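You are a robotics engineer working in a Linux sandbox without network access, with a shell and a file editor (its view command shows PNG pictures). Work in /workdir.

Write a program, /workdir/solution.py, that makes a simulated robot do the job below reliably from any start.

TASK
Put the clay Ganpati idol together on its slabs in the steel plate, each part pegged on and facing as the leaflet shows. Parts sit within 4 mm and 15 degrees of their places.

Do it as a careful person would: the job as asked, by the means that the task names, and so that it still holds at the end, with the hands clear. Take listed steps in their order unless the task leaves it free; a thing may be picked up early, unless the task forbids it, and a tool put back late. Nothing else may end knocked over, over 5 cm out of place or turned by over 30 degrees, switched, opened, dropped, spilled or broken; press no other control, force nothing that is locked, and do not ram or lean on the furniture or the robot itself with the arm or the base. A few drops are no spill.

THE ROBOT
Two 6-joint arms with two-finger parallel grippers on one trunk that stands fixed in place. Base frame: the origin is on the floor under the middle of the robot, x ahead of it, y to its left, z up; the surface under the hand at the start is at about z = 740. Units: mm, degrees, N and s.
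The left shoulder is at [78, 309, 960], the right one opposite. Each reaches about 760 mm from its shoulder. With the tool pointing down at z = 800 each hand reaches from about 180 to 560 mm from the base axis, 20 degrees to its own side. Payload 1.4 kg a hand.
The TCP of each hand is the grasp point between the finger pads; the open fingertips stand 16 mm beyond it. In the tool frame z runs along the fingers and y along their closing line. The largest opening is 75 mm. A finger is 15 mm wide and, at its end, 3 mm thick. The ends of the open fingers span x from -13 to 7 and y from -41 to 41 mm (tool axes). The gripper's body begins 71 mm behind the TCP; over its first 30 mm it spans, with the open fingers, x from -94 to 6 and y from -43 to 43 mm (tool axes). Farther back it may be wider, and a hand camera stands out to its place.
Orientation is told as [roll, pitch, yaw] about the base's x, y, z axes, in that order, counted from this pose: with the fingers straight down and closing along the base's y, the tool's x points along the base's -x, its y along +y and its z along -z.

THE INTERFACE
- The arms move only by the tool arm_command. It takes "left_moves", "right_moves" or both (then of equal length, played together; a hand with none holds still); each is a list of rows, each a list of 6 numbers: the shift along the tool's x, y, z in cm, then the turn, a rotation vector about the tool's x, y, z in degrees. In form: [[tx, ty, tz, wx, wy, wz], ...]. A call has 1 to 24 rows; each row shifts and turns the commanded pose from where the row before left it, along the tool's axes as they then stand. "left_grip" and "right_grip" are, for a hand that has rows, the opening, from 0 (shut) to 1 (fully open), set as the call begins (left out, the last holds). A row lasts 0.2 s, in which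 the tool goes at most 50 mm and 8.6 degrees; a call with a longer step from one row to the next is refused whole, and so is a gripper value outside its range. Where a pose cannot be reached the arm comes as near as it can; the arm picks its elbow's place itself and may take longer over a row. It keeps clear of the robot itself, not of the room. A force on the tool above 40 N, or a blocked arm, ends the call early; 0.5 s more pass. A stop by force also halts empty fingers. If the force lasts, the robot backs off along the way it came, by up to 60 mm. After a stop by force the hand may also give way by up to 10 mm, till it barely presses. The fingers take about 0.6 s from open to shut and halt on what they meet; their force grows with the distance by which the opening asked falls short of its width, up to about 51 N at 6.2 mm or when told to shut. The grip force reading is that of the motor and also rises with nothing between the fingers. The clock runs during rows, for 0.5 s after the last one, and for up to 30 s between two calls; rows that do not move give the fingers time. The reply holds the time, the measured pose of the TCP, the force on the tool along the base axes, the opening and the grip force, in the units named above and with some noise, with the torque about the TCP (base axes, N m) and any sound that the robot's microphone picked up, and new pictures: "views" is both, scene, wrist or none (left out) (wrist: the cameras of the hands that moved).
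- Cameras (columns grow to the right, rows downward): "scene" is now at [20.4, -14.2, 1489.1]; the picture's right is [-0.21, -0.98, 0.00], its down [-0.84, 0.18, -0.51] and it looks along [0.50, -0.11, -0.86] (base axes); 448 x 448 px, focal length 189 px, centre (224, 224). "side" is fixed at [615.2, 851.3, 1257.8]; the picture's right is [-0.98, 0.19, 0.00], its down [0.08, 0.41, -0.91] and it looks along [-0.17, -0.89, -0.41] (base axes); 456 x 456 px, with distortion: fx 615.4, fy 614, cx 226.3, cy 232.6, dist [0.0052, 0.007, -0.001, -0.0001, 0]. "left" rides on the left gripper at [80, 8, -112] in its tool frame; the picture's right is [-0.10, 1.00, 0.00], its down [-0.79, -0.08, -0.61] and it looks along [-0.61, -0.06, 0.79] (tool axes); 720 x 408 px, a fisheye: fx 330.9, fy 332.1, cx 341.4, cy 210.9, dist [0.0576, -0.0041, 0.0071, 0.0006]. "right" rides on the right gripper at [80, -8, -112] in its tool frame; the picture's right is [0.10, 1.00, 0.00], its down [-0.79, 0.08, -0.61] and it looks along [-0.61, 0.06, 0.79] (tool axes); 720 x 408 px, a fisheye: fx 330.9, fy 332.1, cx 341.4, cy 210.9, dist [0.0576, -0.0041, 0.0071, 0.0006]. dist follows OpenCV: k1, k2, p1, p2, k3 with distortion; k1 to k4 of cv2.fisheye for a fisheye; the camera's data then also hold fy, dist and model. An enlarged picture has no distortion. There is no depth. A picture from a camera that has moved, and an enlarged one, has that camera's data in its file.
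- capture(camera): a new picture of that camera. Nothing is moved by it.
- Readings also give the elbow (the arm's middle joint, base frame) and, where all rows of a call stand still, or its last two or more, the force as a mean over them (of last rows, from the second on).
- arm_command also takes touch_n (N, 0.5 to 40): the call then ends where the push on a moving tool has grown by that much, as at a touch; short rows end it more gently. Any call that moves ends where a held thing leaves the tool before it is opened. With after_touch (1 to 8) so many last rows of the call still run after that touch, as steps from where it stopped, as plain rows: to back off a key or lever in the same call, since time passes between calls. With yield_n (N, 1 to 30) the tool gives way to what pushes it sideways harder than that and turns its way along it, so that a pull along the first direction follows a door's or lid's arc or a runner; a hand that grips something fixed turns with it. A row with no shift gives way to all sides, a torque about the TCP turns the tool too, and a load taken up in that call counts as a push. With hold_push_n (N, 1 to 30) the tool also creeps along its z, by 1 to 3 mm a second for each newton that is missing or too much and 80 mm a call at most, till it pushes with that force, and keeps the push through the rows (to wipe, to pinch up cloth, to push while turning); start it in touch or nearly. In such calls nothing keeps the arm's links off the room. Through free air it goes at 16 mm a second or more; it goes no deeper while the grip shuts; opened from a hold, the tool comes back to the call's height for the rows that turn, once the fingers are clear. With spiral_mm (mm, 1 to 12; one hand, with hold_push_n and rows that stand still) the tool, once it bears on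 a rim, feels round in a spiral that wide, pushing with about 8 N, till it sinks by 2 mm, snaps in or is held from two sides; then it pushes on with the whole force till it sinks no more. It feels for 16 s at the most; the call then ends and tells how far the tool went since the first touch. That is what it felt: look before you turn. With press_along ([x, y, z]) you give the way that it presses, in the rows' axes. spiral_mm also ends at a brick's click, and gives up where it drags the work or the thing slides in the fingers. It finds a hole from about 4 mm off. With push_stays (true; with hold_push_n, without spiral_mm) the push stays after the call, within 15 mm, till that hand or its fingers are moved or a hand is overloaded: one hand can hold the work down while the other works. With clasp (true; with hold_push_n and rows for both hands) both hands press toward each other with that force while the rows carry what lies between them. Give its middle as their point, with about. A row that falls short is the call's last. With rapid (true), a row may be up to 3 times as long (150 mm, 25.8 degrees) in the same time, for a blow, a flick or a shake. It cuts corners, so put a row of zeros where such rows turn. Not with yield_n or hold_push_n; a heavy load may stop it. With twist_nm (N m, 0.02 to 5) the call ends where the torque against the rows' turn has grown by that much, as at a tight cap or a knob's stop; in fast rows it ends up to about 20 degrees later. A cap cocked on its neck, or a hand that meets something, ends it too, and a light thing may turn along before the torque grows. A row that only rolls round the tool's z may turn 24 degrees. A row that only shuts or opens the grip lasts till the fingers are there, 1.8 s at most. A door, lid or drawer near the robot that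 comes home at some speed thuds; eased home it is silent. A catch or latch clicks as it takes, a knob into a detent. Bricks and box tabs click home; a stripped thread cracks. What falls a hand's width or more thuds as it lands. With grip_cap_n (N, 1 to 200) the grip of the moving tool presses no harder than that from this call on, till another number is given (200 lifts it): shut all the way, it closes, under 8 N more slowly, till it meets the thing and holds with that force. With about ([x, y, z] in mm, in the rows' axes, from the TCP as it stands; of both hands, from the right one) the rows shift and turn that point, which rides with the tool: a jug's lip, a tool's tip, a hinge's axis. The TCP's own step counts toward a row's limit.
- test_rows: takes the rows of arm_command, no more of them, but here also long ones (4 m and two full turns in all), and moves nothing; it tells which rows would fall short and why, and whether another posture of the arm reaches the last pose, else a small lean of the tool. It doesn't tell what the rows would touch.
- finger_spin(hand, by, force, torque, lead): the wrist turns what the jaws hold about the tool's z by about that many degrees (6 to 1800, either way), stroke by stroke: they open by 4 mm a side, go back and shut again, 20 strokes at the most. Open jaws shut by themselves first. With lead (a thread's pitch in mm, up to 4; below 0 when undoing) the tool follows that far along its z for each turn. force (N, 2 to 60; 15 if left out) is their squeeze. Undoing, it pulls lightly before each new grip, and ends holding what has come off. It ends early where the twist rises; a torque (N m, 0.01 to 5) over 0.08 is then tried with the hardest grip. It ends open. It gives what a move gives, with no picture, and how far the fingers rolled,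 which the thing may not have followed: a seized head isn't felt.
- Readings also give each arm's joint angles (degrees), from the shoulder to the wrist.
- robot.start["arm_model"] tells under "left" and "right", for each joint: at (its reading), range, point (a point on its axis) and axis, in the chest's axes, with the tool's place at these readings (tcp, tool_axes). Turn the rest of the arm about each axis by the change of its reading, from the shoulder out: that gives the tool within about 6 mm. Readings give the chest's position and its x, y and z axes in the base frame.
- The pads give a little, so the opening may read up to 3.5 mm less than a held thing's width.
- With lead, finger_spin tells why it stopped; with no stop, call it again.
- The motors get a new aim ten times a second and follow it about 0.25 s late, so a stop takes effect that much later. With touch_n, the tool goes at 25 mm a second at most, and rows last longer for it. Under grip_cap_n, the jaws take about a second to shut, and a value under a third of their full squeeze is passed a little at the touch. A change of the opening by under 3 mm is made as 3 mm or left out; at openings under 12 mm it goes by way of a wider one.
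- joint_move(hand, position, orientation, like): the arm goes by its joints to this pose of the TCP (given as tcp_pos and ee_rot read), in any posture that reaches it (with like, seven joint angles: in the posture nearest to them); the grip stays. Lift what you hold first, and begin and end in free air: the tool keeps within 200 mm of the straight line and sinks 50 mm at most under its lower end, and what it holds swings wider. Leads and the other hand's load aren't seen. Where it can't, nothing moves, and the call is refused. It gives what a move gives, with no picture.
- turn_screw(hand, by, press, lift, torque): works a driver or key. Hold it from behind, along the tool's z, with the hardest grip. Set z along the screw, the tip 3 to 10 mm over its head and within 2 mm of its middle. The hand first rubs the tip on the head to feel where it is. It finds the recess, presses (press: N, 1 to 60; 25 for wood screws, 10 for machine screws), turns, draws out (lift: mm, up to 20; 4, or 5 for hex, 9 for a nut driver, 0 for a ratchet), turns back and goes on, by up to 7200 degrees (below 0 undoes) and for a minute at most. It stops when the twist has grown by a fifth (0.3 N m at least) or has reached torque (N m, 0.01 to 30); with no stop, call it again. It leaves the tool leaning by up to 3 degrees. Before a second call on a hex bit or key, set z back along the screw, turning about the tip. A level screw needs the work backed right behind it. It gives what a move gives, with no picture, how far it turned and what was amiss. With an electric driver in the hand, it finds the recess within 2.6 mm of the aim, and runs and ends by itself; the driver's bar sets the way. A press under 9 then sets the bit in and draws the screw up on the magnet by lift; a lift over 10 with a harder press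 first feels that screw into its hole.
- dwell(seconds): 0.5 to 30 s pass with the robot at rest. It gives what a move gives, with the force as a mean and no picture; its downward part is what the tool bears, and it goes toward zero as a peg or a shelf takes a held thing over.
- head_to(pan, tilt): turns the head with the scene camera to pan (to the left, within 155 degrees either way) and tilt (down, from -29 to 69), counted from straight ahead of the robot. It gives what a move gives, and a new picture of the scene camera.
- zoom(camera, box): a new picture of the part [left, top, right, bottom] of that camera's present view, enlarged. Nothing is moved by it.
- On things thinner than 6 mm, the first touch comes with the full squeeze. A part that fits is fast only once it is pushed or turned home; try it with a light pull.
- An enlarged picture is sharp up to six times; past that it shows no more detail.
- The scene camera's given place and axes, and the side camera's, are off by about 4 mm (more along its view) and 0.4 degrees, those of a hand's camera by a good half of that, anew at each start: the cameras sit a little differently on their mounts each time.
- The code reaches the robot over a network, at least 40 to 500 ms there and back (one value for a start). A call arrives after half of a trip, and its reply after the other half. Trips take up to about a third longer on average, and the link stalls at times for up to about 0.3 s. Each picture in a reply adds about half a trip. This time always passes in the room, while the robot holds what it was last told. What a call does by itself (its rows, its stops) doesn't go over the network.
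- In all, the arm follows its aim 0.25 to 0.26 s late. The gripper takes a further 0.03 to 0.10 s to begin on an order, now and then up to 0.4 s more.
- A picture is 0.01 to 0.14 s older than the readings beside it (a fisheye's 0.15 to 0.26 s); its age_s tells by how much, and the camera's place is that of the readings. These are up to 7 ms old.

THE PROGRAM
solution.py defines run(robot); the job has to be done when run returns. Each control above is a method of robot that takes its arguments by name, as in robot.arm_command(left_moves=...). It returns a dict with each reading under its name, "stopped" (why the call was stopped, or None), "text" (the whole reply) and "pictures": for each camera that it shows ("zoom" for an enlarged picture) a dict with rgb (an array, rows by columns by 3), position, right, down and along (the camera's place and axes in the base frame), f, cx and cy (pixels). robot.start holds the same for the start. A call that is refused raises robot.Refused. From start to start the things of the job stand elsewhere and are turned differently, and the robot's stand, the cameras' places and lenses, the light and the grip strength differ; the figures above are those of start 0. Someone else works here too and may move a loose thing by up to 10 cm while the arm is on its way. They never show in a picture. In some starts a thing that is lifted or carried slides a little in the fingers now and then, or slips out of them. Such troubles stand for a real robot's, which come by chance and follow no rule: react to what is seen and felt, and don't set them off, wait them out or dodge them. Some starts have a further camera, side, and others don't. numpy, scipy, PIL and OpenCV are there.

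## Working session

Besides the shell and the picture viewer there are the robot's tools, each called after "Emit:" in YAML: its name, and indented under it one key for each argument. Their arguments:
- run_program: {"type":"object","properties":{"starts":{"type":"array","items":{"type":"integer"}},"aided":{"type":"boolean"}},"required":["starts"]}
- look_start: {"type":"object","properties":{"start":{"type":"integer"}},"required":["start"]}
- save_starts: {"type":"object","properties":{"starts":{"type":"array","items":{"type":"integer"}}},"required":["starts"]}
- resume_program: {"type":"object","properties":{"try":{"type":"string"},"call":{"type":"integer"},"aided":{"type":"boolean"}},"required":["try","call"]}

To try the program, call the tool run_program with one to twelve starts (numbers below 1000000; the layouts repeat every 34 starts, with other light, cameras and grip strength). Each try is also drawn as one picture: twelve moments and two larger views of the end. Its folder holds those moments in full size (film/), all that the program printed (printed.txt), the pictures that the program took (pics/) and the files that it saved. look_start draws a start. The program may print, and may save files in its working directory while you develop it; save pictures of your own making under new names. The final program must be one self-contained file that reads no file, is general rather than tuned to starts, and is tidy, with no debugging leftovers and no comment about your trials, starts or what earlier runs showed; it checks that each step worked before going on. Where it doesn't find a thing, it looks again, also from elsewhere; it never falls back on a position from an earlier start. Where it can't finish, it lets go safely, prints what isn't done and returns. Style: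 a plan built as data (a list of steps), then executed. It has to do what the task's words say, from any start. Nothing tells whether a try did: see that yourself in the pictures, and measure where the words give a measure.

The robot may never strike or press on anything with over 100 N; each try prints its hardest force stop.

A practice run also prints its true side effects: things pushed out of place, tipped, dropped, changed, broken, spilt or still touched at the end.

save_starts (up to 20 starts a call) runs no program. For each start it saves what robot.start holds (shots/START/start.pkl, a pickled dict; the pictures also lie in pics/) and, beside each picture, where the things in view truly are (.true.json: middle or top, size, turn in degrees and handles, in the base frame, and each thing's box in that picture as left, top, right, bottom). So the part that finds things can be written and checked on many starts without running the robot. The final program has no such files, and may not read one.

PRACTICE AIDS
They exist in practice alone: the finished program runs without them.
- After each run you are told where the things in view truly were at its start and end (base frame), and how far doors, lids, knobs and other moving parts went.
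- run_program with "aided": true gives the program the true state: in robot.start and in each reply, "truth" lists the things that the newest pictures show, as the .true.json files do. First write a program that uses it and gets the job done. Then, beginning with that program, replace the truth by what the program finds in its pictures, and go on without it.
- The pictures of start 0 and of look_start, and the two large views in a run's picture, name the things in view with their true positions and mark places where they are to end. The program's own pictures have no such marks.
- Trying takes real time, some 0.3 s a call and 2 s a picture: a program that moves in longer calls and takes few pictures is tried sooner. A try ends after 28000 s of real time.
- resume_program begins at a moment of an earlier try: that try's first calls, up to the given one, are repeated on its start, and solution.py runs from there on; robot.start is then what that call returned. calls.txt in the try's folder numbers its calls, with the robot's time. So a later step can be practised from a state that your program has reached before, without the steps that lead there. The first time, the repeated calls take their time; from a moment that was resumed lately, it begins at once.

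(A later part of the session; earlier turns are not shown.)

```bash
cd /workdir; grep -n "STOPPED" runs/025_start61/say.txt | head -3 | cut -c1-200; grep -B8 -A6 "STOPPED" runs/025_start58/say.txt | cut -c1-170; grep -B14 -m1 -A12 "STOPPED" runs/025_start61/say.txt | cut -c1-170
```

```text
47:360 t513 STOPPED stopped in row 5 (left hand): the held thing left the tool; the commanded pose is now the measured one
167:894 t1266 STOPPED stopped in row 13 (right hand): the arm was blocked (forearm on something outside); the commanded pose is now the measured one
170:901 t1273 STOPPED stopped in row 5 (right hand): the arm was blocked (forearm on something outside); the commanded pose is now the measured one
3098 t4868 sighted 0.9 [2.  2.5 1.4] [ 0.7 -0.4 -0.8]
3104 t4876 sighted 0.97 [ 0.1 -0.5  0.1] [ 0.1 -0.1 -0.1]
3111 t4886 sighted 0.93 [-0.8 -0.2 -0.1] [ 0.1 -0.1 -0.1]
3117 t4896 gripped 16.4 17.3 16.1 [ 1.3  0.5 -1.2]
3125 t4907 load 1 1.0 [ 0.6  0.2 -0.3] [0.3 0.6 0.1] 17.3
3125 t4907 STATE trunk cpu 311
3125 t4907 onward []
3125 t4907 way False
3129 t4921 STOPPED stopped in row 20 (right hand): the arm was blocked (forearm on something outside); the commanded pose is now the measured one
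3130 t4923 TROUBLE trunk the right arm stopped in row 20 (right hand): the arm was blocked (forearm on something outside); the commanded pose is now the measured one
3134 t4927 STATE trunk cpu 314
3161 t4952 fitted idol [ 0.1  0.1 -2.2  2.8  2.5  0.2] cam [-1.  -1.5 -0.1] [-0.4 -0.5 -0.4] ('head', array([ 0.3,  0.2, -0.6,  0.1,  0.5, -0.1]))
3161 t4952 turned 0.13 [-0.2  0.  64.4]
3161 t4952 turned 0.38 [-0.1  0.2 -0.2]
3161 t4952 AUDIT belly 0.97 [0.6 0.3]; right leg 0.35 [1.5 1.8]; left leg 0.60 [1.5 1.8]; mouse 0.71 [0.7 0.5]; chest 0.84 [0.7 1. ]; blessing arm 0.39 [1. 2.]; open-hand
287 t406 gripped 51.0 44.5 15.8 [-1.4 -0.2 -2.1]
293 t414 load 1 0.99 [ 0.4 -0.3 -1.2] [-0.   2.5 -0.1] 44.5
293 t414 STATE left bolster cpu 53
293 t414 onward [(np.float64(35.7), 'rest'), (np.float64(8.1), 'rest'), (np.float64(8.3), 'rest')]
297 t422 way True
307 t434 load 1 0.99 [1.9 1.  0.2] [-1.6  2.7 -0.6] 44.5
318 t452 put down -0.4
325 t463 STATE left bolster cpu 55
337 t475 seen bolster True 0.98 [-0.6  0.2 -0.7]
337 t475 direct [(np.float64(3.8), 'left'), (np.float64(4.0), 'right')]
337 t475 PICK bolster left 23 13
344 t489 sighted 1.0 [-0.1  0.3  0.5] [ 0.  -0.5  0.2]
349 t495 sighted 0.99 [-0.6 -0.8 -0.2] [ 0.  -0.1  0.1]
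356 t506 gripped 23.3 22.5 16.9 [-0.1 -0.4 -2.9]
360 t513 STOPPED stopped in row 5 (left hand): the held thing left the tool; the commanded pose is now the measured one
361 t515 TROUBLE left bolster the left arm stopped in row 5 (left hand): the held thing left the tool; the commanded pose is now the measured one
365 t518 STATE left bolster cpu 62
389 t552 fitted idol [-0.1  0.3  0.1  0.6  0.5 -0.1] cam [-0.8 -0.3  0.2] [ 0.5 -0.8  0.4] [ 1.  -0.6  0.2] ('right bolster', array([ 0.4, -0.4,  0.1, -0.1,  0.7, -0.1]))
389 t552 AUDIT right bolster 0.91 [0.1 0.5];
389 t552 STATE left bolster cpu 65
401 t572 seen bolster False 0.95 [25.2  4.6 -0.6]
401 t572 direct [(np.float64(4.7), 'left'), (np.float64(4.8), 'right')]
401 t572 PICK bolster left 24 14
408 t585 sighted 0.99 [-0.3  0.5  0. ] [ 0.1 -0.3  0.4]
414 t592 sighted 0.98 [-0.  -0.1  0.2] [ 0.1 -0.2  0.2]
422 t605 gripped 24.4 22.2 16.7 [ 1.1  0.9 -1. ]
428 t613 load 1 0.97 [-0.4  0.5  0.4] [-0.5  0.4  0.4] 22.2
```

View /workdir/runs/025_start61/film.png

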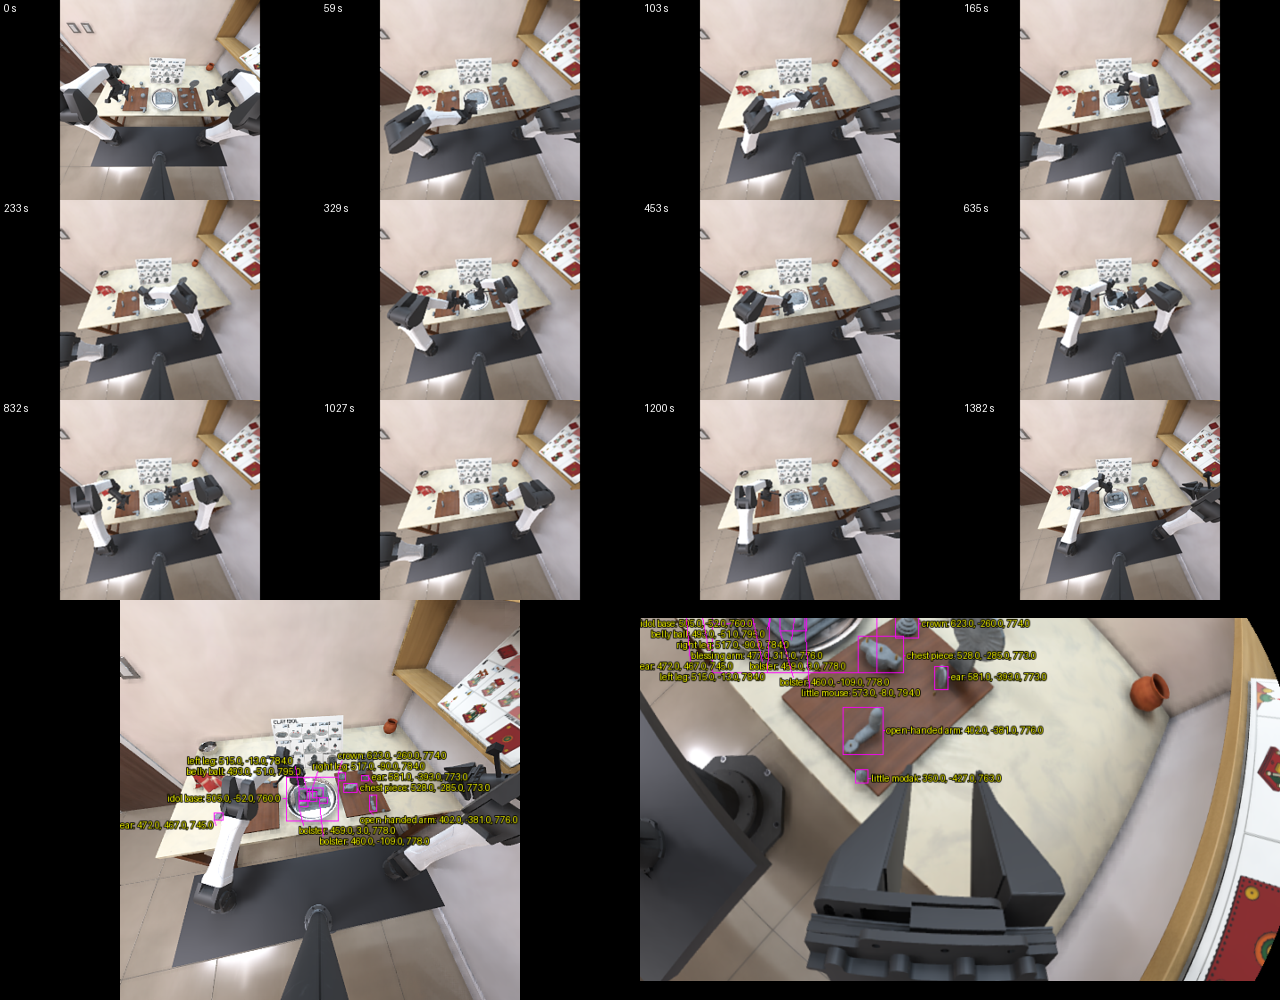

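```bash
cd /workdir && ls && wc -l src/*.py && cat src/60_arm.py
```

```text
build.py
dev
mk.py
pics
runs
shots
solution.py
src
src_017
src_018
src_020
src_022
src_023
src_025
start0
tmp
   122 src/10_geometry.py
   116 src/20_kinematics.py
    91 src/30_camera.py
   174 src/40_solids.py
   128 src/42_shapes.py
    67 src/43_parts.py
    69 src/44_outlines.py
   179 src/46_fit.py
   156 src/48_survey.py
   126 src/49_recognise.py
    86 src/50_pegs.py
   252 src/52_room.py
   230 src/54_grasps.py
   221 src/60_arm.py
   201 src/62_routes.py
   133 src/70_moving.py
   259 src/72_looking.py
   177 src/74_handling.py
   148 src/75_seating.py
   162 src/76_job.py
   418 src/99_weights.py
  3515 total

# ======================================================================== driving one arm

STILL = [0.0] * 6
FRICTION = np.array([0.19, 0.4, 0.26, 0.22, 0.25, 0.25])
SOFTNESS = np.array([0.46, 0.46, 0.4, 4.6, 4.0, 4.0])
CLAY_DENSITY = 1.8e-6
PARKED = np.array([100, -10, 105, 75, 0, 0.0])


def stations_along(poses, mm):
    """Poses, a row apart, that lead through the given ones at so many mm a row, easing in and out."""
    poses = np.array(poses)
    steps = inv(poses[:-1]) @ poses[1:]
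    way = np.cumsum(np.r_[0, np.maximum(norm(steps[:, :3, 3]) / mm, norm(rotvec(steps[:, :3, :3])) / min(7.8, mm / 4))])
    for count in itertools.count(1):
        speeds = np.minimum(0.4 * np.minimum(np.arange(count) + 1, count - np.arange(count)), 1)
        if speeds.sum() >= way[-1]:
            places = np.interp(np.cumsum(speeds[:-1]) / speeds.sum() * way[-1], way, np.arange(len(poses)))
            return [*(between(poses[int(at)], poses[int(at) + 1], at % 1) for at in places), poses[-1]]


def rows_to(aim, stations):
    """The rows that lead from an aim through stations, rounded as the robot takes them, and the aim they end at."""
    rows = []
    for station in stations:
        step = inv(aim) @ station
        rows.append(np.round(np.r_[step[:3, 3] / 10, rotvec(step[:3, :3])], 2))
        aim = aim @ pose(turn(rows[-1][3:]), 10 * rows[-1][:3])
    return [row.tolist() for row in rows], aim


class Arm:
    """One arm, moved in true joint angles and true poses.

    aim is the pose that its motors were last told, load the piece that it holds, told in the tool's axes."""

    def __init__(self, robot, hand):
        self.robot, self.hand = robot, hand
        self.lens = View.of(robot.start['pictures'][hand])
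        self.aim, self.aim_known = read_pose(robot.start, hand), False
        self.model = ArmModel(hand, inv(self.aim) @ self.lens.T)
        self.other, self.load, self.barred = None, None, np.zeros((0, 6))
        self.note(robot.start)

    def note(self, reply):
        self.reply, self.motors = reply, ik(self.hand, read_pose(reply, self.hand))[0]
        self.gap = reply[self.hand + '_finger_gap']
        self.force = np.array(reply.get(self.hand + '_mean force', reply[self.hand + '_ft_force']))
        return reply

    @property
    def lag(self):
        return ik(self.hand, self.aim)[0] - self.motors

    @property
    def posture(self):
        return self.motors + sag(self.hand, self.motors) + backlash(self.lag)

    @property
    def q(self):
        return self.posture + self.model.zeros

    @property
    def tool(self):
        return self.model.tool(self.q)

    @property
    def held(self):
        return Piece(self.load.kind, self.tool @ self.load.T)

    def solve(self, T):
        """True joint angles for tool poses, and their margin from the limits and from postures that were refused."""
        q, margin = self.model.solve(T)
        return q, np.minimum(margin, norm(q[..., None, :] - self.barred).min(-1, initial=100) - 8)

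    def leeway(self, q, gap, obstacles, fine=True, load=None):
        """How far the fingers and a load keep from obstacles; gaps count the less the farther up the arm they lie."""
        links, fingers = self.model.links(q), finger_balls(gap, fine)
        if load:
            fingers = np.r_[fingers, carried(load.T, balls_round(load.solid, load.radius / 40 if fine else 6))]
        return np.min([clearance(obstacles, carried(links[6], fingers), ROOMY),
                       clearance(obstacles, carried(links[6], wrist_balls(fine)), 2 * ROOMY + 5) / 2 - 2.2,
                       clearance(obstacles, link_balls(links), 3 * ROOMY + 6) / 3 - 2], 0)

    def allowed(self, q):
        """Whether the hand keeps off the robot's body and its own upper arm."""
        links = self.model.links(q)
        hand = carried(links[6], np.r_[finger_balls(60, False), wrist_balls(False)])
        upper_arm = limb(apply(inv(links[1]), hand[..., :3]), (0, 0, 0, 38), (0, 0, 264, 38))
        return (np.minimum(robot_body(hand[..., :3]), upper_arm) > hand[..., 3]).all(-1)

    def obstacles(self, T=None):
        """What the other arm has to keep clear of, as this one stands or with its tool at T; the load comes last."""
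        links = self.model.links(self.q if T is None else self.model.solve(T)[0])
        return [Balls(np.r_[link_balls(links), carried(links[6], WRIST_MOTORS)] + [0, 0, 0, 20]),
                *hand_bodies(links[6], self.gap),
                *([Piece(self.load.kind, links[6] @ self.load.T)] if self.load else [])]

    def call(self, rows, grip=None, **options):
        if grip is not None:
            options[self.hand + '_grip'] = float(np.clip(grip / 75, 0, 1))
        return self.note(self.robot.arm_command(**{self.hand + '_moves': rows}, **options))

    def wait(self, rows=3, **options):
        return self.call([STILL] * rows, **options)

    def recover_aim(self):
        """After a stop the robot keeps an aim of its own; telling it the pose that it has makes the aim known."""
        if not self.aim_known:
            reply = self.wait(1)
            try:
                self.note(self.robot.joint_move(hand=self.hand, position=reply[self.hand + '_tcp_pos'],
                                                orientation=reply[self.hand + '_ee_rot']))
            except self.robot.Refused:
                return
            self.aim, self.aim_known = read_pose(reply, self.hand), True

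    def send(self, aims, mm=40, test=False):
        """Leads the motors' aim through the poses; a stop on the way is a trouble."""
        stations = stations_along([self.aim, *aims], mm)
        for first in range(0, len(stations), 24):
            rows, aim = rows_to(self.aim, stations[first:first + 24])
            if test:
                self.test(rows, stations[first:first + 24])
            reply = self.call(rows)
            if reply['stopped'] or 'out of reach' in reply['text']:
                self.aim, self.aim_known = fk(self.hand, self.motors), False
                if reply['stopped']:
                    self.wait(6, grip=0 if self.load else None)
                    raise Upset(f'the {self.hand} arm {reply["stopped"]}')
                raise OutOfReach(f'the {self.hand} arm fell short')
            self.aim = aim

    def test(self, rows, stations):
        """Raises OutOfReach, and bars that posture from now on, if one of the rows would fall short."""
        text = self.robot.test_rows(**{self.hand + '_moves': rows})['text']
        if 'every row is in reach' not in text:
            number = re.search(r'row (\d+)', text)
            motors = ik(self.hand, stations[min(int(number[1]), len(rows)) - 1 if number else -1])[0]
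            self.barred = np.r_[self.barred, [motors + sag(self.hand, motors) + self.model.zeros]]
            raise OutOfReach(f'the {self.hand} arm cannot go that way')

    def aim_for(self, q, lead=0.0):
        """The aim that brings the arm to true joint angles, although its soft joints give way to a load."""
        motors = self.model.motors(q) + lead
        if self.load:
            weight = 6, apply(self.load.T, self.load.solid.centroid), CLAY_DENSITY * self.load.solid.volume
            motors -= SOFTNESS * gravity(self.hand, motors, [weight])
        return fk(self.hand, np.clip(motors, LIMITS[:, 0] + 0.4, LIMITS[:, 1] - 0.4))

    def follow(self, path, mm):
        """Goes through true joint angles (n, 6)."""
        self.send(self.aim_for(np.asarray(path)), mm, test=True)

    def steer(self, T, mm=14, since=None, bias=0.0):
        """A straight step to a true pose. The aim leads each joint that is to move by what its friction takes.

        It stops short of a stretched elbow, with which the arm would be unsteady."""
        q = self.model.solve(T)[0]
        lead = FRICTION * np.tanh(3 * (q - (self.q if since is None else since)) / FRICTION)
        aim = self.aim_for(q, lead + bias)
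        while ik(self.hand, aim)[0][2] < STRETCHED + 2:
            aim = shifted(aim, 0.3 * unit(SHOULDER[self.hand] - backed(aim, 166)[:3, 3]))
        self.send([aim], mm)

    def creep(self, goal, way, step, within=np.inf, guided=0.0, give=3.5, point=0 * Z, feel=()):
        """Goes along a line to a goal in short steps, till it trails by give; tells how far short of it the tool is.

        A point of the tool gets within so many mm of its line before the goal, or before a last stretch on which
        something guides it. Held up at the mouth of that stretch, it tries the sideways shifts in feel."""
        def on_line(short):
            return shifted(goal, -short * way)

        told, bias, waits, feel = (goal - self.tool)[:3, 3] @ way, np.zeros(6), 0, list(feel)
        for count in range(70):
            off = apply(goal, point) - apply(self.tool, point)
            left, aside = off @ way, norm(np.cross(off, way))
            keep('creep', left, aside, left - told, self.force)  # dev
            free = left > guided - 3.5 or not guided
            linger = free and left < guided + 1 and aside > within and waits < 6
            if left - told > give:
                if free and feel:
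                    self.steer(shifted(on_line(told), feel.pop(0)), 1.5, None, bias)
                    continue
                self.steer(shifted(self.tool, 0.5 * way), 2, self.model.solve(shifted(self.tool, 0.5 * way))[0])
                break
            if left < 0.7 and not linger:
                break
            if count and free:
                bias += 0.2 * (self.model.solve(on_line(left))[0] - self.q)
            since = None if free else self.model.solve(on_line(told))[0]
            waits += linger
            told -= 0 if linger else min(step, left - guided if left > guided + 1 else left)
            self.steer(on_line(told), max(step / 2, 1), since, bias)
        return left

    def settle(self):
        """Waits till the arm is at rest."""
        for _ in range(4):
            before = self.tool
            self.wait(2)
            if norm((self.tool - before)[:3, 3]) < 0.6:
                break

    def look(self, centre, radius, scale=None):
        """An enlarged picture of a ball round a point, at so many pixels a mm if that is given."""
        view = enlarge(self.robot, self.hand, self.lens.at(self.tool @ self.model.mount), centre, radius)
        self.motors = ik(self.hand, view.T @ inv(self.model.nominal_mount))[0]
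        view = view.at(self.tool @ self.model.mount)
        view.hand = self.hand
        view.hidden_by = hand_bodies(self.tool, self.gap)[1:] + hand_bodies(self.other.tool, self.other.gap)
        return view.facing(centre, radius, scale) if scale else view


def enlarge(robot, camera, lens, centre, radius):
    height, width = lens.rgb.shape[:2]
    uv = lens.project(centre)
    half = int(np.clip(radius * lens.scale(centre), width / 12, height / 2))
    left, top = (int(np.clip(middle - half, 0, size - 2 * half)) for middle, size in zip(uv, (width, height)))
    return View.of(robot.zoom(camera=camera, box=[left, top, left + 2 * half, top + 2 * half])['pictures']['zoom'])
```

```bash
cd /workdir && cat src/52_room.py src/70_moving.py
```

```text
# ======================================================================== keeping clear of things

ROOMY = 16.0
EFFORT = np.array([1.2, 1.2, 1, 0.6, 0.5, 0.3])
UPPER_ARM = np.linspace([0, 0, 60, 50], [0, 0, 264, 50], 5)
FOREARM = np.linspace([20, 0, 50, 45], [245, 0, 60, 45], 6)
WRIST_MOTORS = np.array([[-44, 0, -215, 42], [-95, 0, -195, 45.0]])
TABLE_TOP = Box.standing((600, 0), (1200, 3000), 0, TABLE)
WALL = Box(pose(p=(500, -950, 1000)), np.array([1000, 200, 1000]))


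def robot_body(p):
    """What the robot keeps its hands out of: its trunk, its shoulders and its head."""
    p = mirror(p, Y)
    return union(block(p, (0, 0, 551), (163, 430, 302)), limb(p, (60, 300, 700, 50), (60, 300, 900, 50)),
                 block(p, (0, 0, 1200), (110, 150, 400)))


@dataclass(eq=False)
class Balls:
    """An obstacle made of balls (x, y, z, radius)."""
    balls: np.ndarray

    def __post_init__(self):
        self.centre = self.balls[:, :3].mean(0)
        self.radius = (norm(self.balls[:, :3] - self.centre) + self.balls[:, 3]).max()

    def distance(self, points):
        return (cdist(points, self.balls[:, :3]) - self.balls[:, 3]).min(1)


class Padded:
    """An obstacle with a margin round it."""

    def __init__(self, thing, margin):
        self.thing, self.margin, self.centre, self.radius = thing, margin, thing.centre, thing.radius + margin

    def distance(self, points):
        return self.thing.distance(points) - self.margin


def thinned(points, count):
    return points[np.random.default_rng(0).permutation(len(points))[:count]]


@functools.cache
def balls_round(solid, slack, growth=0.0):
    """A few balls that cover a solid. They stand out by slack, and by more with the distance from its origin."""
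    cells = thinned(np.argwhere(solid.grid < -0.4), 60000)
    centres, depth = solid.low + cells * solid.step, -solid.grid[tuple(cells.T)]
    ridge = depth > ndimage.maximum_filter(-solid.grid, 3)[tuple(cells.T)] - 0.7 * solid.step
    balls = thinned(np.c_[centres, depth + slack + growth * norm(centres)][ridge], 2000)
    skin = thinned(solid.points, 6000)
    covers = np.array([norm(skin - ball[:3]) < ball[3] for ball in balls])
    gains, left, chosen = covers.sum(1), np.ones(len(skin), bool), []
    while gains.max() > 2:
        chosen.append(gains.argmax())
        gains -= covers[:, left & covers[chosen[-1]]].sum(1)
        left &= ~covers[chosen[-1]]
    return balls[chosen]


def carried(T, balls):
    centres = balls[..., :3] @ np.swapaxes(T[..., :3, :3], -1, -2) + T[..., None, :3, 3]
    return np.concatenate([centres, np.broadcast_to(balls[..., 3:], (*centres.shape[:-1], 1))], -1)


def finger_balls(gap, fine=True):
    """The fingers in the tool's axes, for one opening or for many."""
    finger = balls_round(FINGER.solid, 0.4 if fine else 5, 0.05) + np.multiply.outer(gap, [[0, 0.5, 0, 0]])
    return np.concatenate([finger, finger * [1, -1, 1, 1]], -2)


def wrist_balls(fine=True):
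    return np.r_[balls_round(WRIST.solid, 3 if fine else 10), WRIST_MOTORS]


def link_balls(links):
    return np.concatenate([carried(links[1], UPPER_ARM), carried(links[2], FOREARM)], -2)


def hand_bodies(tool, gap):
    finger = pose(p=(0, gap / 2, 0))
    return [Body(WRIST.solid, tool), Body(FINGER.solid, tool @ finger),
            Body(FINGER.solid, tool @ np.diag([1.0, -1, 1, 1]) @ finger)]


def clearance(obstacles, balls, most=ROOMY):
    """The least gap between obstacles and each set of balls (..., n, 4), up to a most."""
    centres, radii = np.ascontiguousarray(balls[..., :3]).reshape(-1, 3), balls[..., 3].ravel()
    gaps = np.full(len(radii), float(most))
    low, high = (centres - radii[:, None]).min(0, initial=1e4), (centres + radii[:, None]).max(0, initial=-1e4)
    for obstacle in obstacles:
        if norm(np.clip(obstacle.centre, low, high) - obstacle.centre) < obstacle.radius + most:
            near = np.flatnonzero(norm(centres - obstacle.centre) - radii < obstacle.radius + most)
            gaps[near] = np.minimum(gaps[near], obstacle.distance(centres[near]) - radii[near])
    return gaps.reshape(balls.shape[:-1]).min(-1)


class Room:
    """What is known of the things on the table."""

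    def __init__(self, base, boards, furniture):
        self.boards, self.furniture, self.loose, self.seated = boards, furniture, [], {'slabs': Piece(SLABS, base)}

    @property
    def base(self):
        return self.seated['slabs'].T

    @property
    def levels(self):
        """What a part may lie on."""
        return self.boards + [Box(self.base @ pose(p=(0, y, 0)), np.array(half))
                              for y, half in ((-5, (98, 83, 15)), (7.4, (83, 58, 27)))]

    @property
    def rim(self):
        """The steel plate's rim."""
        return Balls(carried(self.base, np.c_[141 * bearing(np.arange(0, 360, 4), 0) + 7 * Z, np.full(90, 10)]))

    def pieces(self, *without):
        return [piece for piece in (*self.seated.values(), *self.loose) if piece not in without]

    def hiding(self, piece):
        """What may stand between a camera and a piece: the other parts and the post."""
        return [*self.pieces(piece), *(post for post in self.furniture if 5 < post.half[0] < 15)]

    def obstacles(self, *without):
        """The ground counts as a little lower than it is, since a fingertip may touch it."""
        ground = [Box(shifted(box.T, -1.5 * Z), box.half) for box in (TABLE_TOP, *self.boards)]
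        return [WALL, self.rim, *ground, *self.furniture,
                *(piece if piece.sure or piece.radius > 35 else Balls(np.array([[*piece.centre, piece.radius + 2]]))
                  for piece in self.pieces(*without))]

    def on_table(self, points):
        """Whether a part may lie at points."""
        ahead = points[..., 0] - self.base[0, 3]
        return (ahead > -240) & (ahead < 360) & (abs(points[..., 1] + 100) < 680) & (self.furniture[-1].distance(points) > -10)

    def in_plate(self, points, margin=0.0):
        return norm((points - self.base[:3, 3])[..., :2]) < 150 + margin

    def pegged(self, piece):
        """Whether a loose part may stand on a peg."""
        foot = apply(piece.T, piece.kind.hole)
        return self.in_plate(foot) or any(box.distance(foot) < 12 for box in self.furniture)

    def turn_board(self, pivot, yaw):
        """Turns the board under a point about that, with what stands on it."""
        for board in self.boards:
            if level_at([board], pivot) > TABLE:
                for thing in [*(thing for thing in self.furniture + self.loose if level_at([board], thing.centre) > TABLE),
                              board]:
                    thing.T = turned(thing.T, yaw * Z, pivot)

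    def move(self, by):
        for thing in (*self.boards, *self.furniture, *self.pieces()):
            thing.T = by @ thing.T

    def move_idol(self, base):
        by = base @ inv(self.base)
        for piece in self.seated.values():
            piece.T = by @ piece.T

    def level(self):
        """Sets the idol back onto the table; an arm's reckoning has it a little off."""
        self.move_idol(pose(frame(Z, self.base[:3, 0]), (*self.base[:2, 3], TABLE)))

    def seat(self, step, bearer=None):
        """Where a part belongs: on its peg as that stands, square to the slabs unless its own peg is square."""
        if bearer is None:
            bearer = self.seated[step.on].T if step.on in self.seated else self.seat(STEPS[step.on])
        axes = (bearer if step.kind is TRUNK else self.base)[:3, :3] @ rot(Z, step.yaw)
        return pose(axes, apply(bearer, step.peg) - axes @ step.kind.hole)

    def place(self, step):
        """Where the leaflet has a part, counted from the slabs."""
        return self.seat(step, self.place(STEPS[step.on]) if step.on in STEPS else self.base)

    def astray(self, step, piece):
        """By how many mm a part, or what it is to bear, is off the step's place, and by how many degrees."""
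        place = self.place(step)
        turns = alike_poses(step.kind, piece.T, 2)
        T = turns[norm(rotvec((turns @ inv(place))[:, :3, :3])).argmin()]
        points = np.array([step.kind.solid.centre, *(other.peg + other.kind.solid.centre * (other.kind is TRUNK)
                                                     for other in PLAN if other.on == step.name)])
        turned = angle(T[:3, 2], place[:3, 2]) if step.kind.alike == ROUND else norm(rotvec((T @ inv(place))[:3, :3]))
        return norm(apply(T, points) - apply(place, points)).max(), turned

    def resting(self, piece):
        """A loose part's pose on what it lies on; an arm's reckoning has it a little above or below."""
        T = set_down(piece.kind, piece.T, self.levels)
        return T if norm((T - piece.T)[:3, 3]) < 9 else piece.T

    def way_out(self, piece):
        """The way in which to lift a loose part: up, unless it hangs on its peg."""
        for step in PLAN:
            seat, hole = self.seat(step), piece.kind.hole
            if step.kind is piece.kind and norm(apply(piece.T, hole) - apply(seat, hole)) < step.length:
                return -seat[:3, :3] @ step.kind.way_in
        return Z

    def free_spots(self, piece, keep_off):
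        """Level places on the table or a board with room for a part and a hand, well spread."""
        grid = np.stack(np.meshgrid(np.arange(-150, 100, 12) + self.base[0, 3], np.arange(-600, 400, 12), TABLE), -1)
        spots, radius = grid.reshape(-1, 3), min(piece.radius, 45)
        levels = level_at(self.boards, spots[:, None] + (radius + 6) * bearing(np.arange(0, 360, 45), 0))
        spots = np.c_[spots[:, :2], levels[:, 0]][np.ptp(levels, axis=1) == 0]
        spots = spots[~self.in_plate(spots, 10 + radius)]
        probes = np.c_[spots + 10 * Z, np.full(len(spots), radius)][:, None]
        gaps = clearance([*self.furniture, *self.pieces(piece), *keep_off], probes, 45) - abs(spots[:, 1] + 50) / 100
        chosen = []
        while len(chosen) < 14 and gaps.max(initial=0) > 12:
            chosen.append(spots[gaps.argmax()])
            gaps[norm(spots - chosen[-1]) < 60] = 0
        return np.reshape(chosen, (-1, 3))


def joint_line(a, b):
    return np.linspace(a, b, int(norm((b - a) * EFFORT) / 1.6) + 2)[1:]


def find_path(start, goal, free, hints, tries):
    """The corners of a way through free joint angles, found by two trees that grow toward each other."""
    def grow(tree, target):
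        branch = min(tree, key=lambda branch: norm(branch[-1] - target))
        line = joint_line(branch[-1], target)
        reached = np.argmin(np.r_[free(line), False])
        if reached == len(line) or reached > 4:
            tree.append([*branch, line[-1] if reached == len(line) else line[reached - 3]])
        return reached == len(line)

    trees = [[[start]], [[goal]]]
    if grow(trees[0], goal):
        return [start, goal]
    for tree, targets in zip(trees, hints):
        for target in targets:
            grow(tree, target)
    for k in range(tries):
        mine, other = trees[k % 2], trees[1 - k % 2]
        if k > 1:
            grow(mine, np.clip(start + RANDOM.random() * (goal - start) + RANDOM.normal(0, 12 + k / 5, 6), *LIMITS.T))
        if grow(other, mine[-1][-1]):
            corners = trees[0][-1] + trees[1][-1][-2::-1]
            path = [start]
            while len(corners) > 1:
                corners = corners[next(n for n in range(len(corners) - 1, 0, -1)
                                       if n == 1 or free(joint_line(corners[0], corners[n])).all()):]
                path.append(corners[0])
            return path
    return None
# ======================================================================== moving both arms about the room

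OVERHEAD = TABLE + 75
OPEN = 75.0


def lowest(tools, load=None):
    """The height of the lowest point of a hand and its load."""
    balls = np.r_[finger_balls(OPEN, False), wrist_balls(False)]
    if load:
        balls = np.r_[balls, carried(load.T, balls_round(load.solid, 6))]
    return (tools[..., 2, :3] @ balls[:, :3].T - balls[:, 3]).min(-1) + tools[..., 2, 3]


class Rig:
    """Both arms and their ways through the room. doubt is by how much the room and the hands may yet be off."""

    def __init__(self, robot):
        self.robot, self.arms, self.doubt = robot, [Arm(robot, hand) for hand in HANDS], 0
        self.arms[0].other, self.arms[1].other = self.arms[::-1]
        self.room = Room(pose(p=(470, 0, TABLE)), [], [Box.standing((650, 0), (1000, 3000), 0, TABLE + 175)])

    def obstacles(self, arm):
        return [Padded(thing, self.doubt) for thing in self.room.obstacles() + arm.other.obstacles()]

    def way(self, arm, goal, careful=False):
        """The corners of a way to joint angles. Only near its ends may it come low or close to things.

        A careful way keeps low and off the table's edge, so that a part that slips out stays on the table."""
        def free(q):
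            links = arm.model.links(q)
            same, margin = arm.solve(links[6])
            apart = links[6][:, None, :3, 3] - tools[:, :3, 3]
            near_end = norm((q[:, None] - ends) * EFFORT).min(1) < 6
            good = (norm(same - q) < 1) & (near_end | (margin > least_margin) & arm.allowed(q))
            good &= norm((links[4][:, :3, 3] - SHOULDER[arm.hand])[:, :2]) > 90
            good &= lowest(links[6], arm.load) > np.minimum((lows + 0.6 * norm(apart[..., :2])).min(1), OVERHEAD)
            if arm.load:
                good &= near_end | self.room.on_table(links[6][:, :3, 3])
            if careful:
                good &= links[6][:, 2, 3] < max(*tools[:, 2, 3], TABLE + 160) + 45
                good &= links[6][:, 0, 3] > min(*tools[:, 0, 3], self.room.base[0, 3] - 70) - 25
            need, doubtful = np.minimum((gaps + 0.15 * norm(apart)).min(1), 9), np.flatnonzero(good)
            for fine in (False, True):
                doubtful = doubtful[arm.leeway(q[doubtful], arm.gap, obstacles, fine, arm.load) < need[doubtful]]
            good[doubtful] = False
            return good

        obstacles, ends = self.obstacles(arm), np.array([arm.q, goal])
        tools = arm.model.tool(ends)
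        gaps, lows = arm.leeway(ends, arm.gap, obstacles, True, arm.load) - 0.3, lowest(tools, arm.load) - 3
        least_margin = min(2.5, arm.solve(tools)[1].min() - 0.2)
        raised = [arm.solve(np.array([shifted(backed(tool, back), up * Z) for back, up in
                                      ((0, 50), (50, 0), (0, 140), (50, 50), (110, 60), (50, 140))])) for tool in tools]
        corners = find_path(*ends, free, [q[margin > 3] for q, margin in raised], 120 if careful else 250)
        log('way', corners is not None) if careful else None  # dev
        return self.way(arm, goal) if careful and corners is None else corners

    def travel(self, arm, goal, opening=None, right_of_way=True):
        """Takes an arm to joint angles, with its fingers no wider on the way than they are to be there."""
        if opening is not None and opening < arm.gap - 2:
            arm.wait(1, grip=opening)
        for _ in range(4):
            arm.recover_aim()
            corners = self.way(arm, goal, bool(arm.load))
            if corners is None:
                if not (right_of_way and self.step_aside(arm.other)):
                    break
                continue
            try:
                for start, end in zip(corners, corners[1:]):
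                    arm.follow(joint_line(start, end), 30 if arm.load else 42)
            except OutOfReach:
                continue
            if opening is not None and opening > arm.gap + 2:
                arm.wait(1, grip=opening)
            return
        arm.barred = np.r_[arm.barred, [goal]]
        raise OutOfReach(f'the {arm.hand} arm finds no way')

    def step_aside(self, arm):
        """Parks an arm if it is empty and not parked yet; tells whether it did."""
        if arm.load or abs(arm.q[0]) > 90:
            return False
        self.travel(arm, PARKED * [SIDE[arm.hand], 1, 1, 1, 1, 1], right_of_way=False)
        return True

    def stand_off(self, arm, tool, piece, gap):
        """How far behind a pose the fingers are clear of the piece that they hold there, as far as there is room."""
        deepest = apply(inv(tool) @ piece.T, piece.solid.points)[:, 2].min()
        backs = np.linspace(STAND_OFF, max(30 - deepest, STAND_OFF), 5)
        q, margin = arm.solve(backed(tool, backs[1:]))
        good = (margin > 2) & arm.allowed(q) & (arm.leeway(q, gap, self.room.obstacles(piece)) > 2)
        return backs[np.argmin(np.r_[good, False])]

    def approach(self, arm, tool, away, opening=None):
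        """Brings a tool to a shift away from a pose, with the other arm out of the way from there on."""
        q = arm.solve(np.array([shifted(tool, away), tool, backed(tool, STAND_OFF)]))[0]
        if arm.leeway(q, OPEN, arm.other.obstacles(), False, arm.load).min() < ROOMY - 1:
            self.step_aside(arm.other)
        self.travel(arm, q[0], opening)

    def vantages(self, arm, points, ranges, elevations, dislike, unseen=(), keep_off=(), floor=OVERHEAD):
        """Joint angles from which an arm's camera has points in sight, the best first. Unseen pieces hide nothing."""
        count = 12000
        ways = bearing(RANDOM.uniform(0, 360, count), RANDOM.uniform(*elevations, count))
        distances = RANDOM.uniform(*ranges, count)
        eyes = points.mean(0) + ways * distances[:, None]
        axes = frame(-ways, RANDOM.normal(size=ways.shape)) @ rot(X, -RANDOM.uniform(10, 18, count))
        tools = pose(axes, eyes) @ inv(arm.model.mount)
        q, margin = arm.solve(tools)
        costs = dislike(ways, q) + distances / 100 + norm((q - arm.q) * EFFORT) / 80
        good = np.flatnonzero(margin > 4)
        good = good[lowest(tools[good]) > floor]
        sights = points[:, None] + (eyes[good, None] - points)[:, :, None] * np.geomspace(0.03, 0.9, 20)[:, None]
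        hiding = [*self.room.furniture, *self.room.pieces(*unseen), *arm.other.obstacles()[:4], *keep_off]
        costs[good] += 8 * (clearance(hiding, np.pad(sights, [(0, 0)] * 3 + [(0, 1)]), 2) < 0.5).mean(1)
        obstacles, free = [*self.obstacles(arm), *keep_off], []
        for batch in np.array_split(good[np.argsort(costs[good])], 1 + len(good) // 200):
            if len(free) < 4:
                free += list(batch[arm.allowed(q[batch]) & (arm.leeway(q[batch], OPEN, obstacles, False) > 8)])
        return q[np.array(free, int)]

    def visit(self, arm, postures):
        """Takes an arm to the first of some postures that it can get to, and lets it come to rest."""
        for q in postures[:4]:
            try:
                self.travel(arm, q, OPEN)
            except OutOfReach:
                continue
            arm.settle()
            return
        raise OutOfReach(f'the {arm.hand} camera cannot get there')
```

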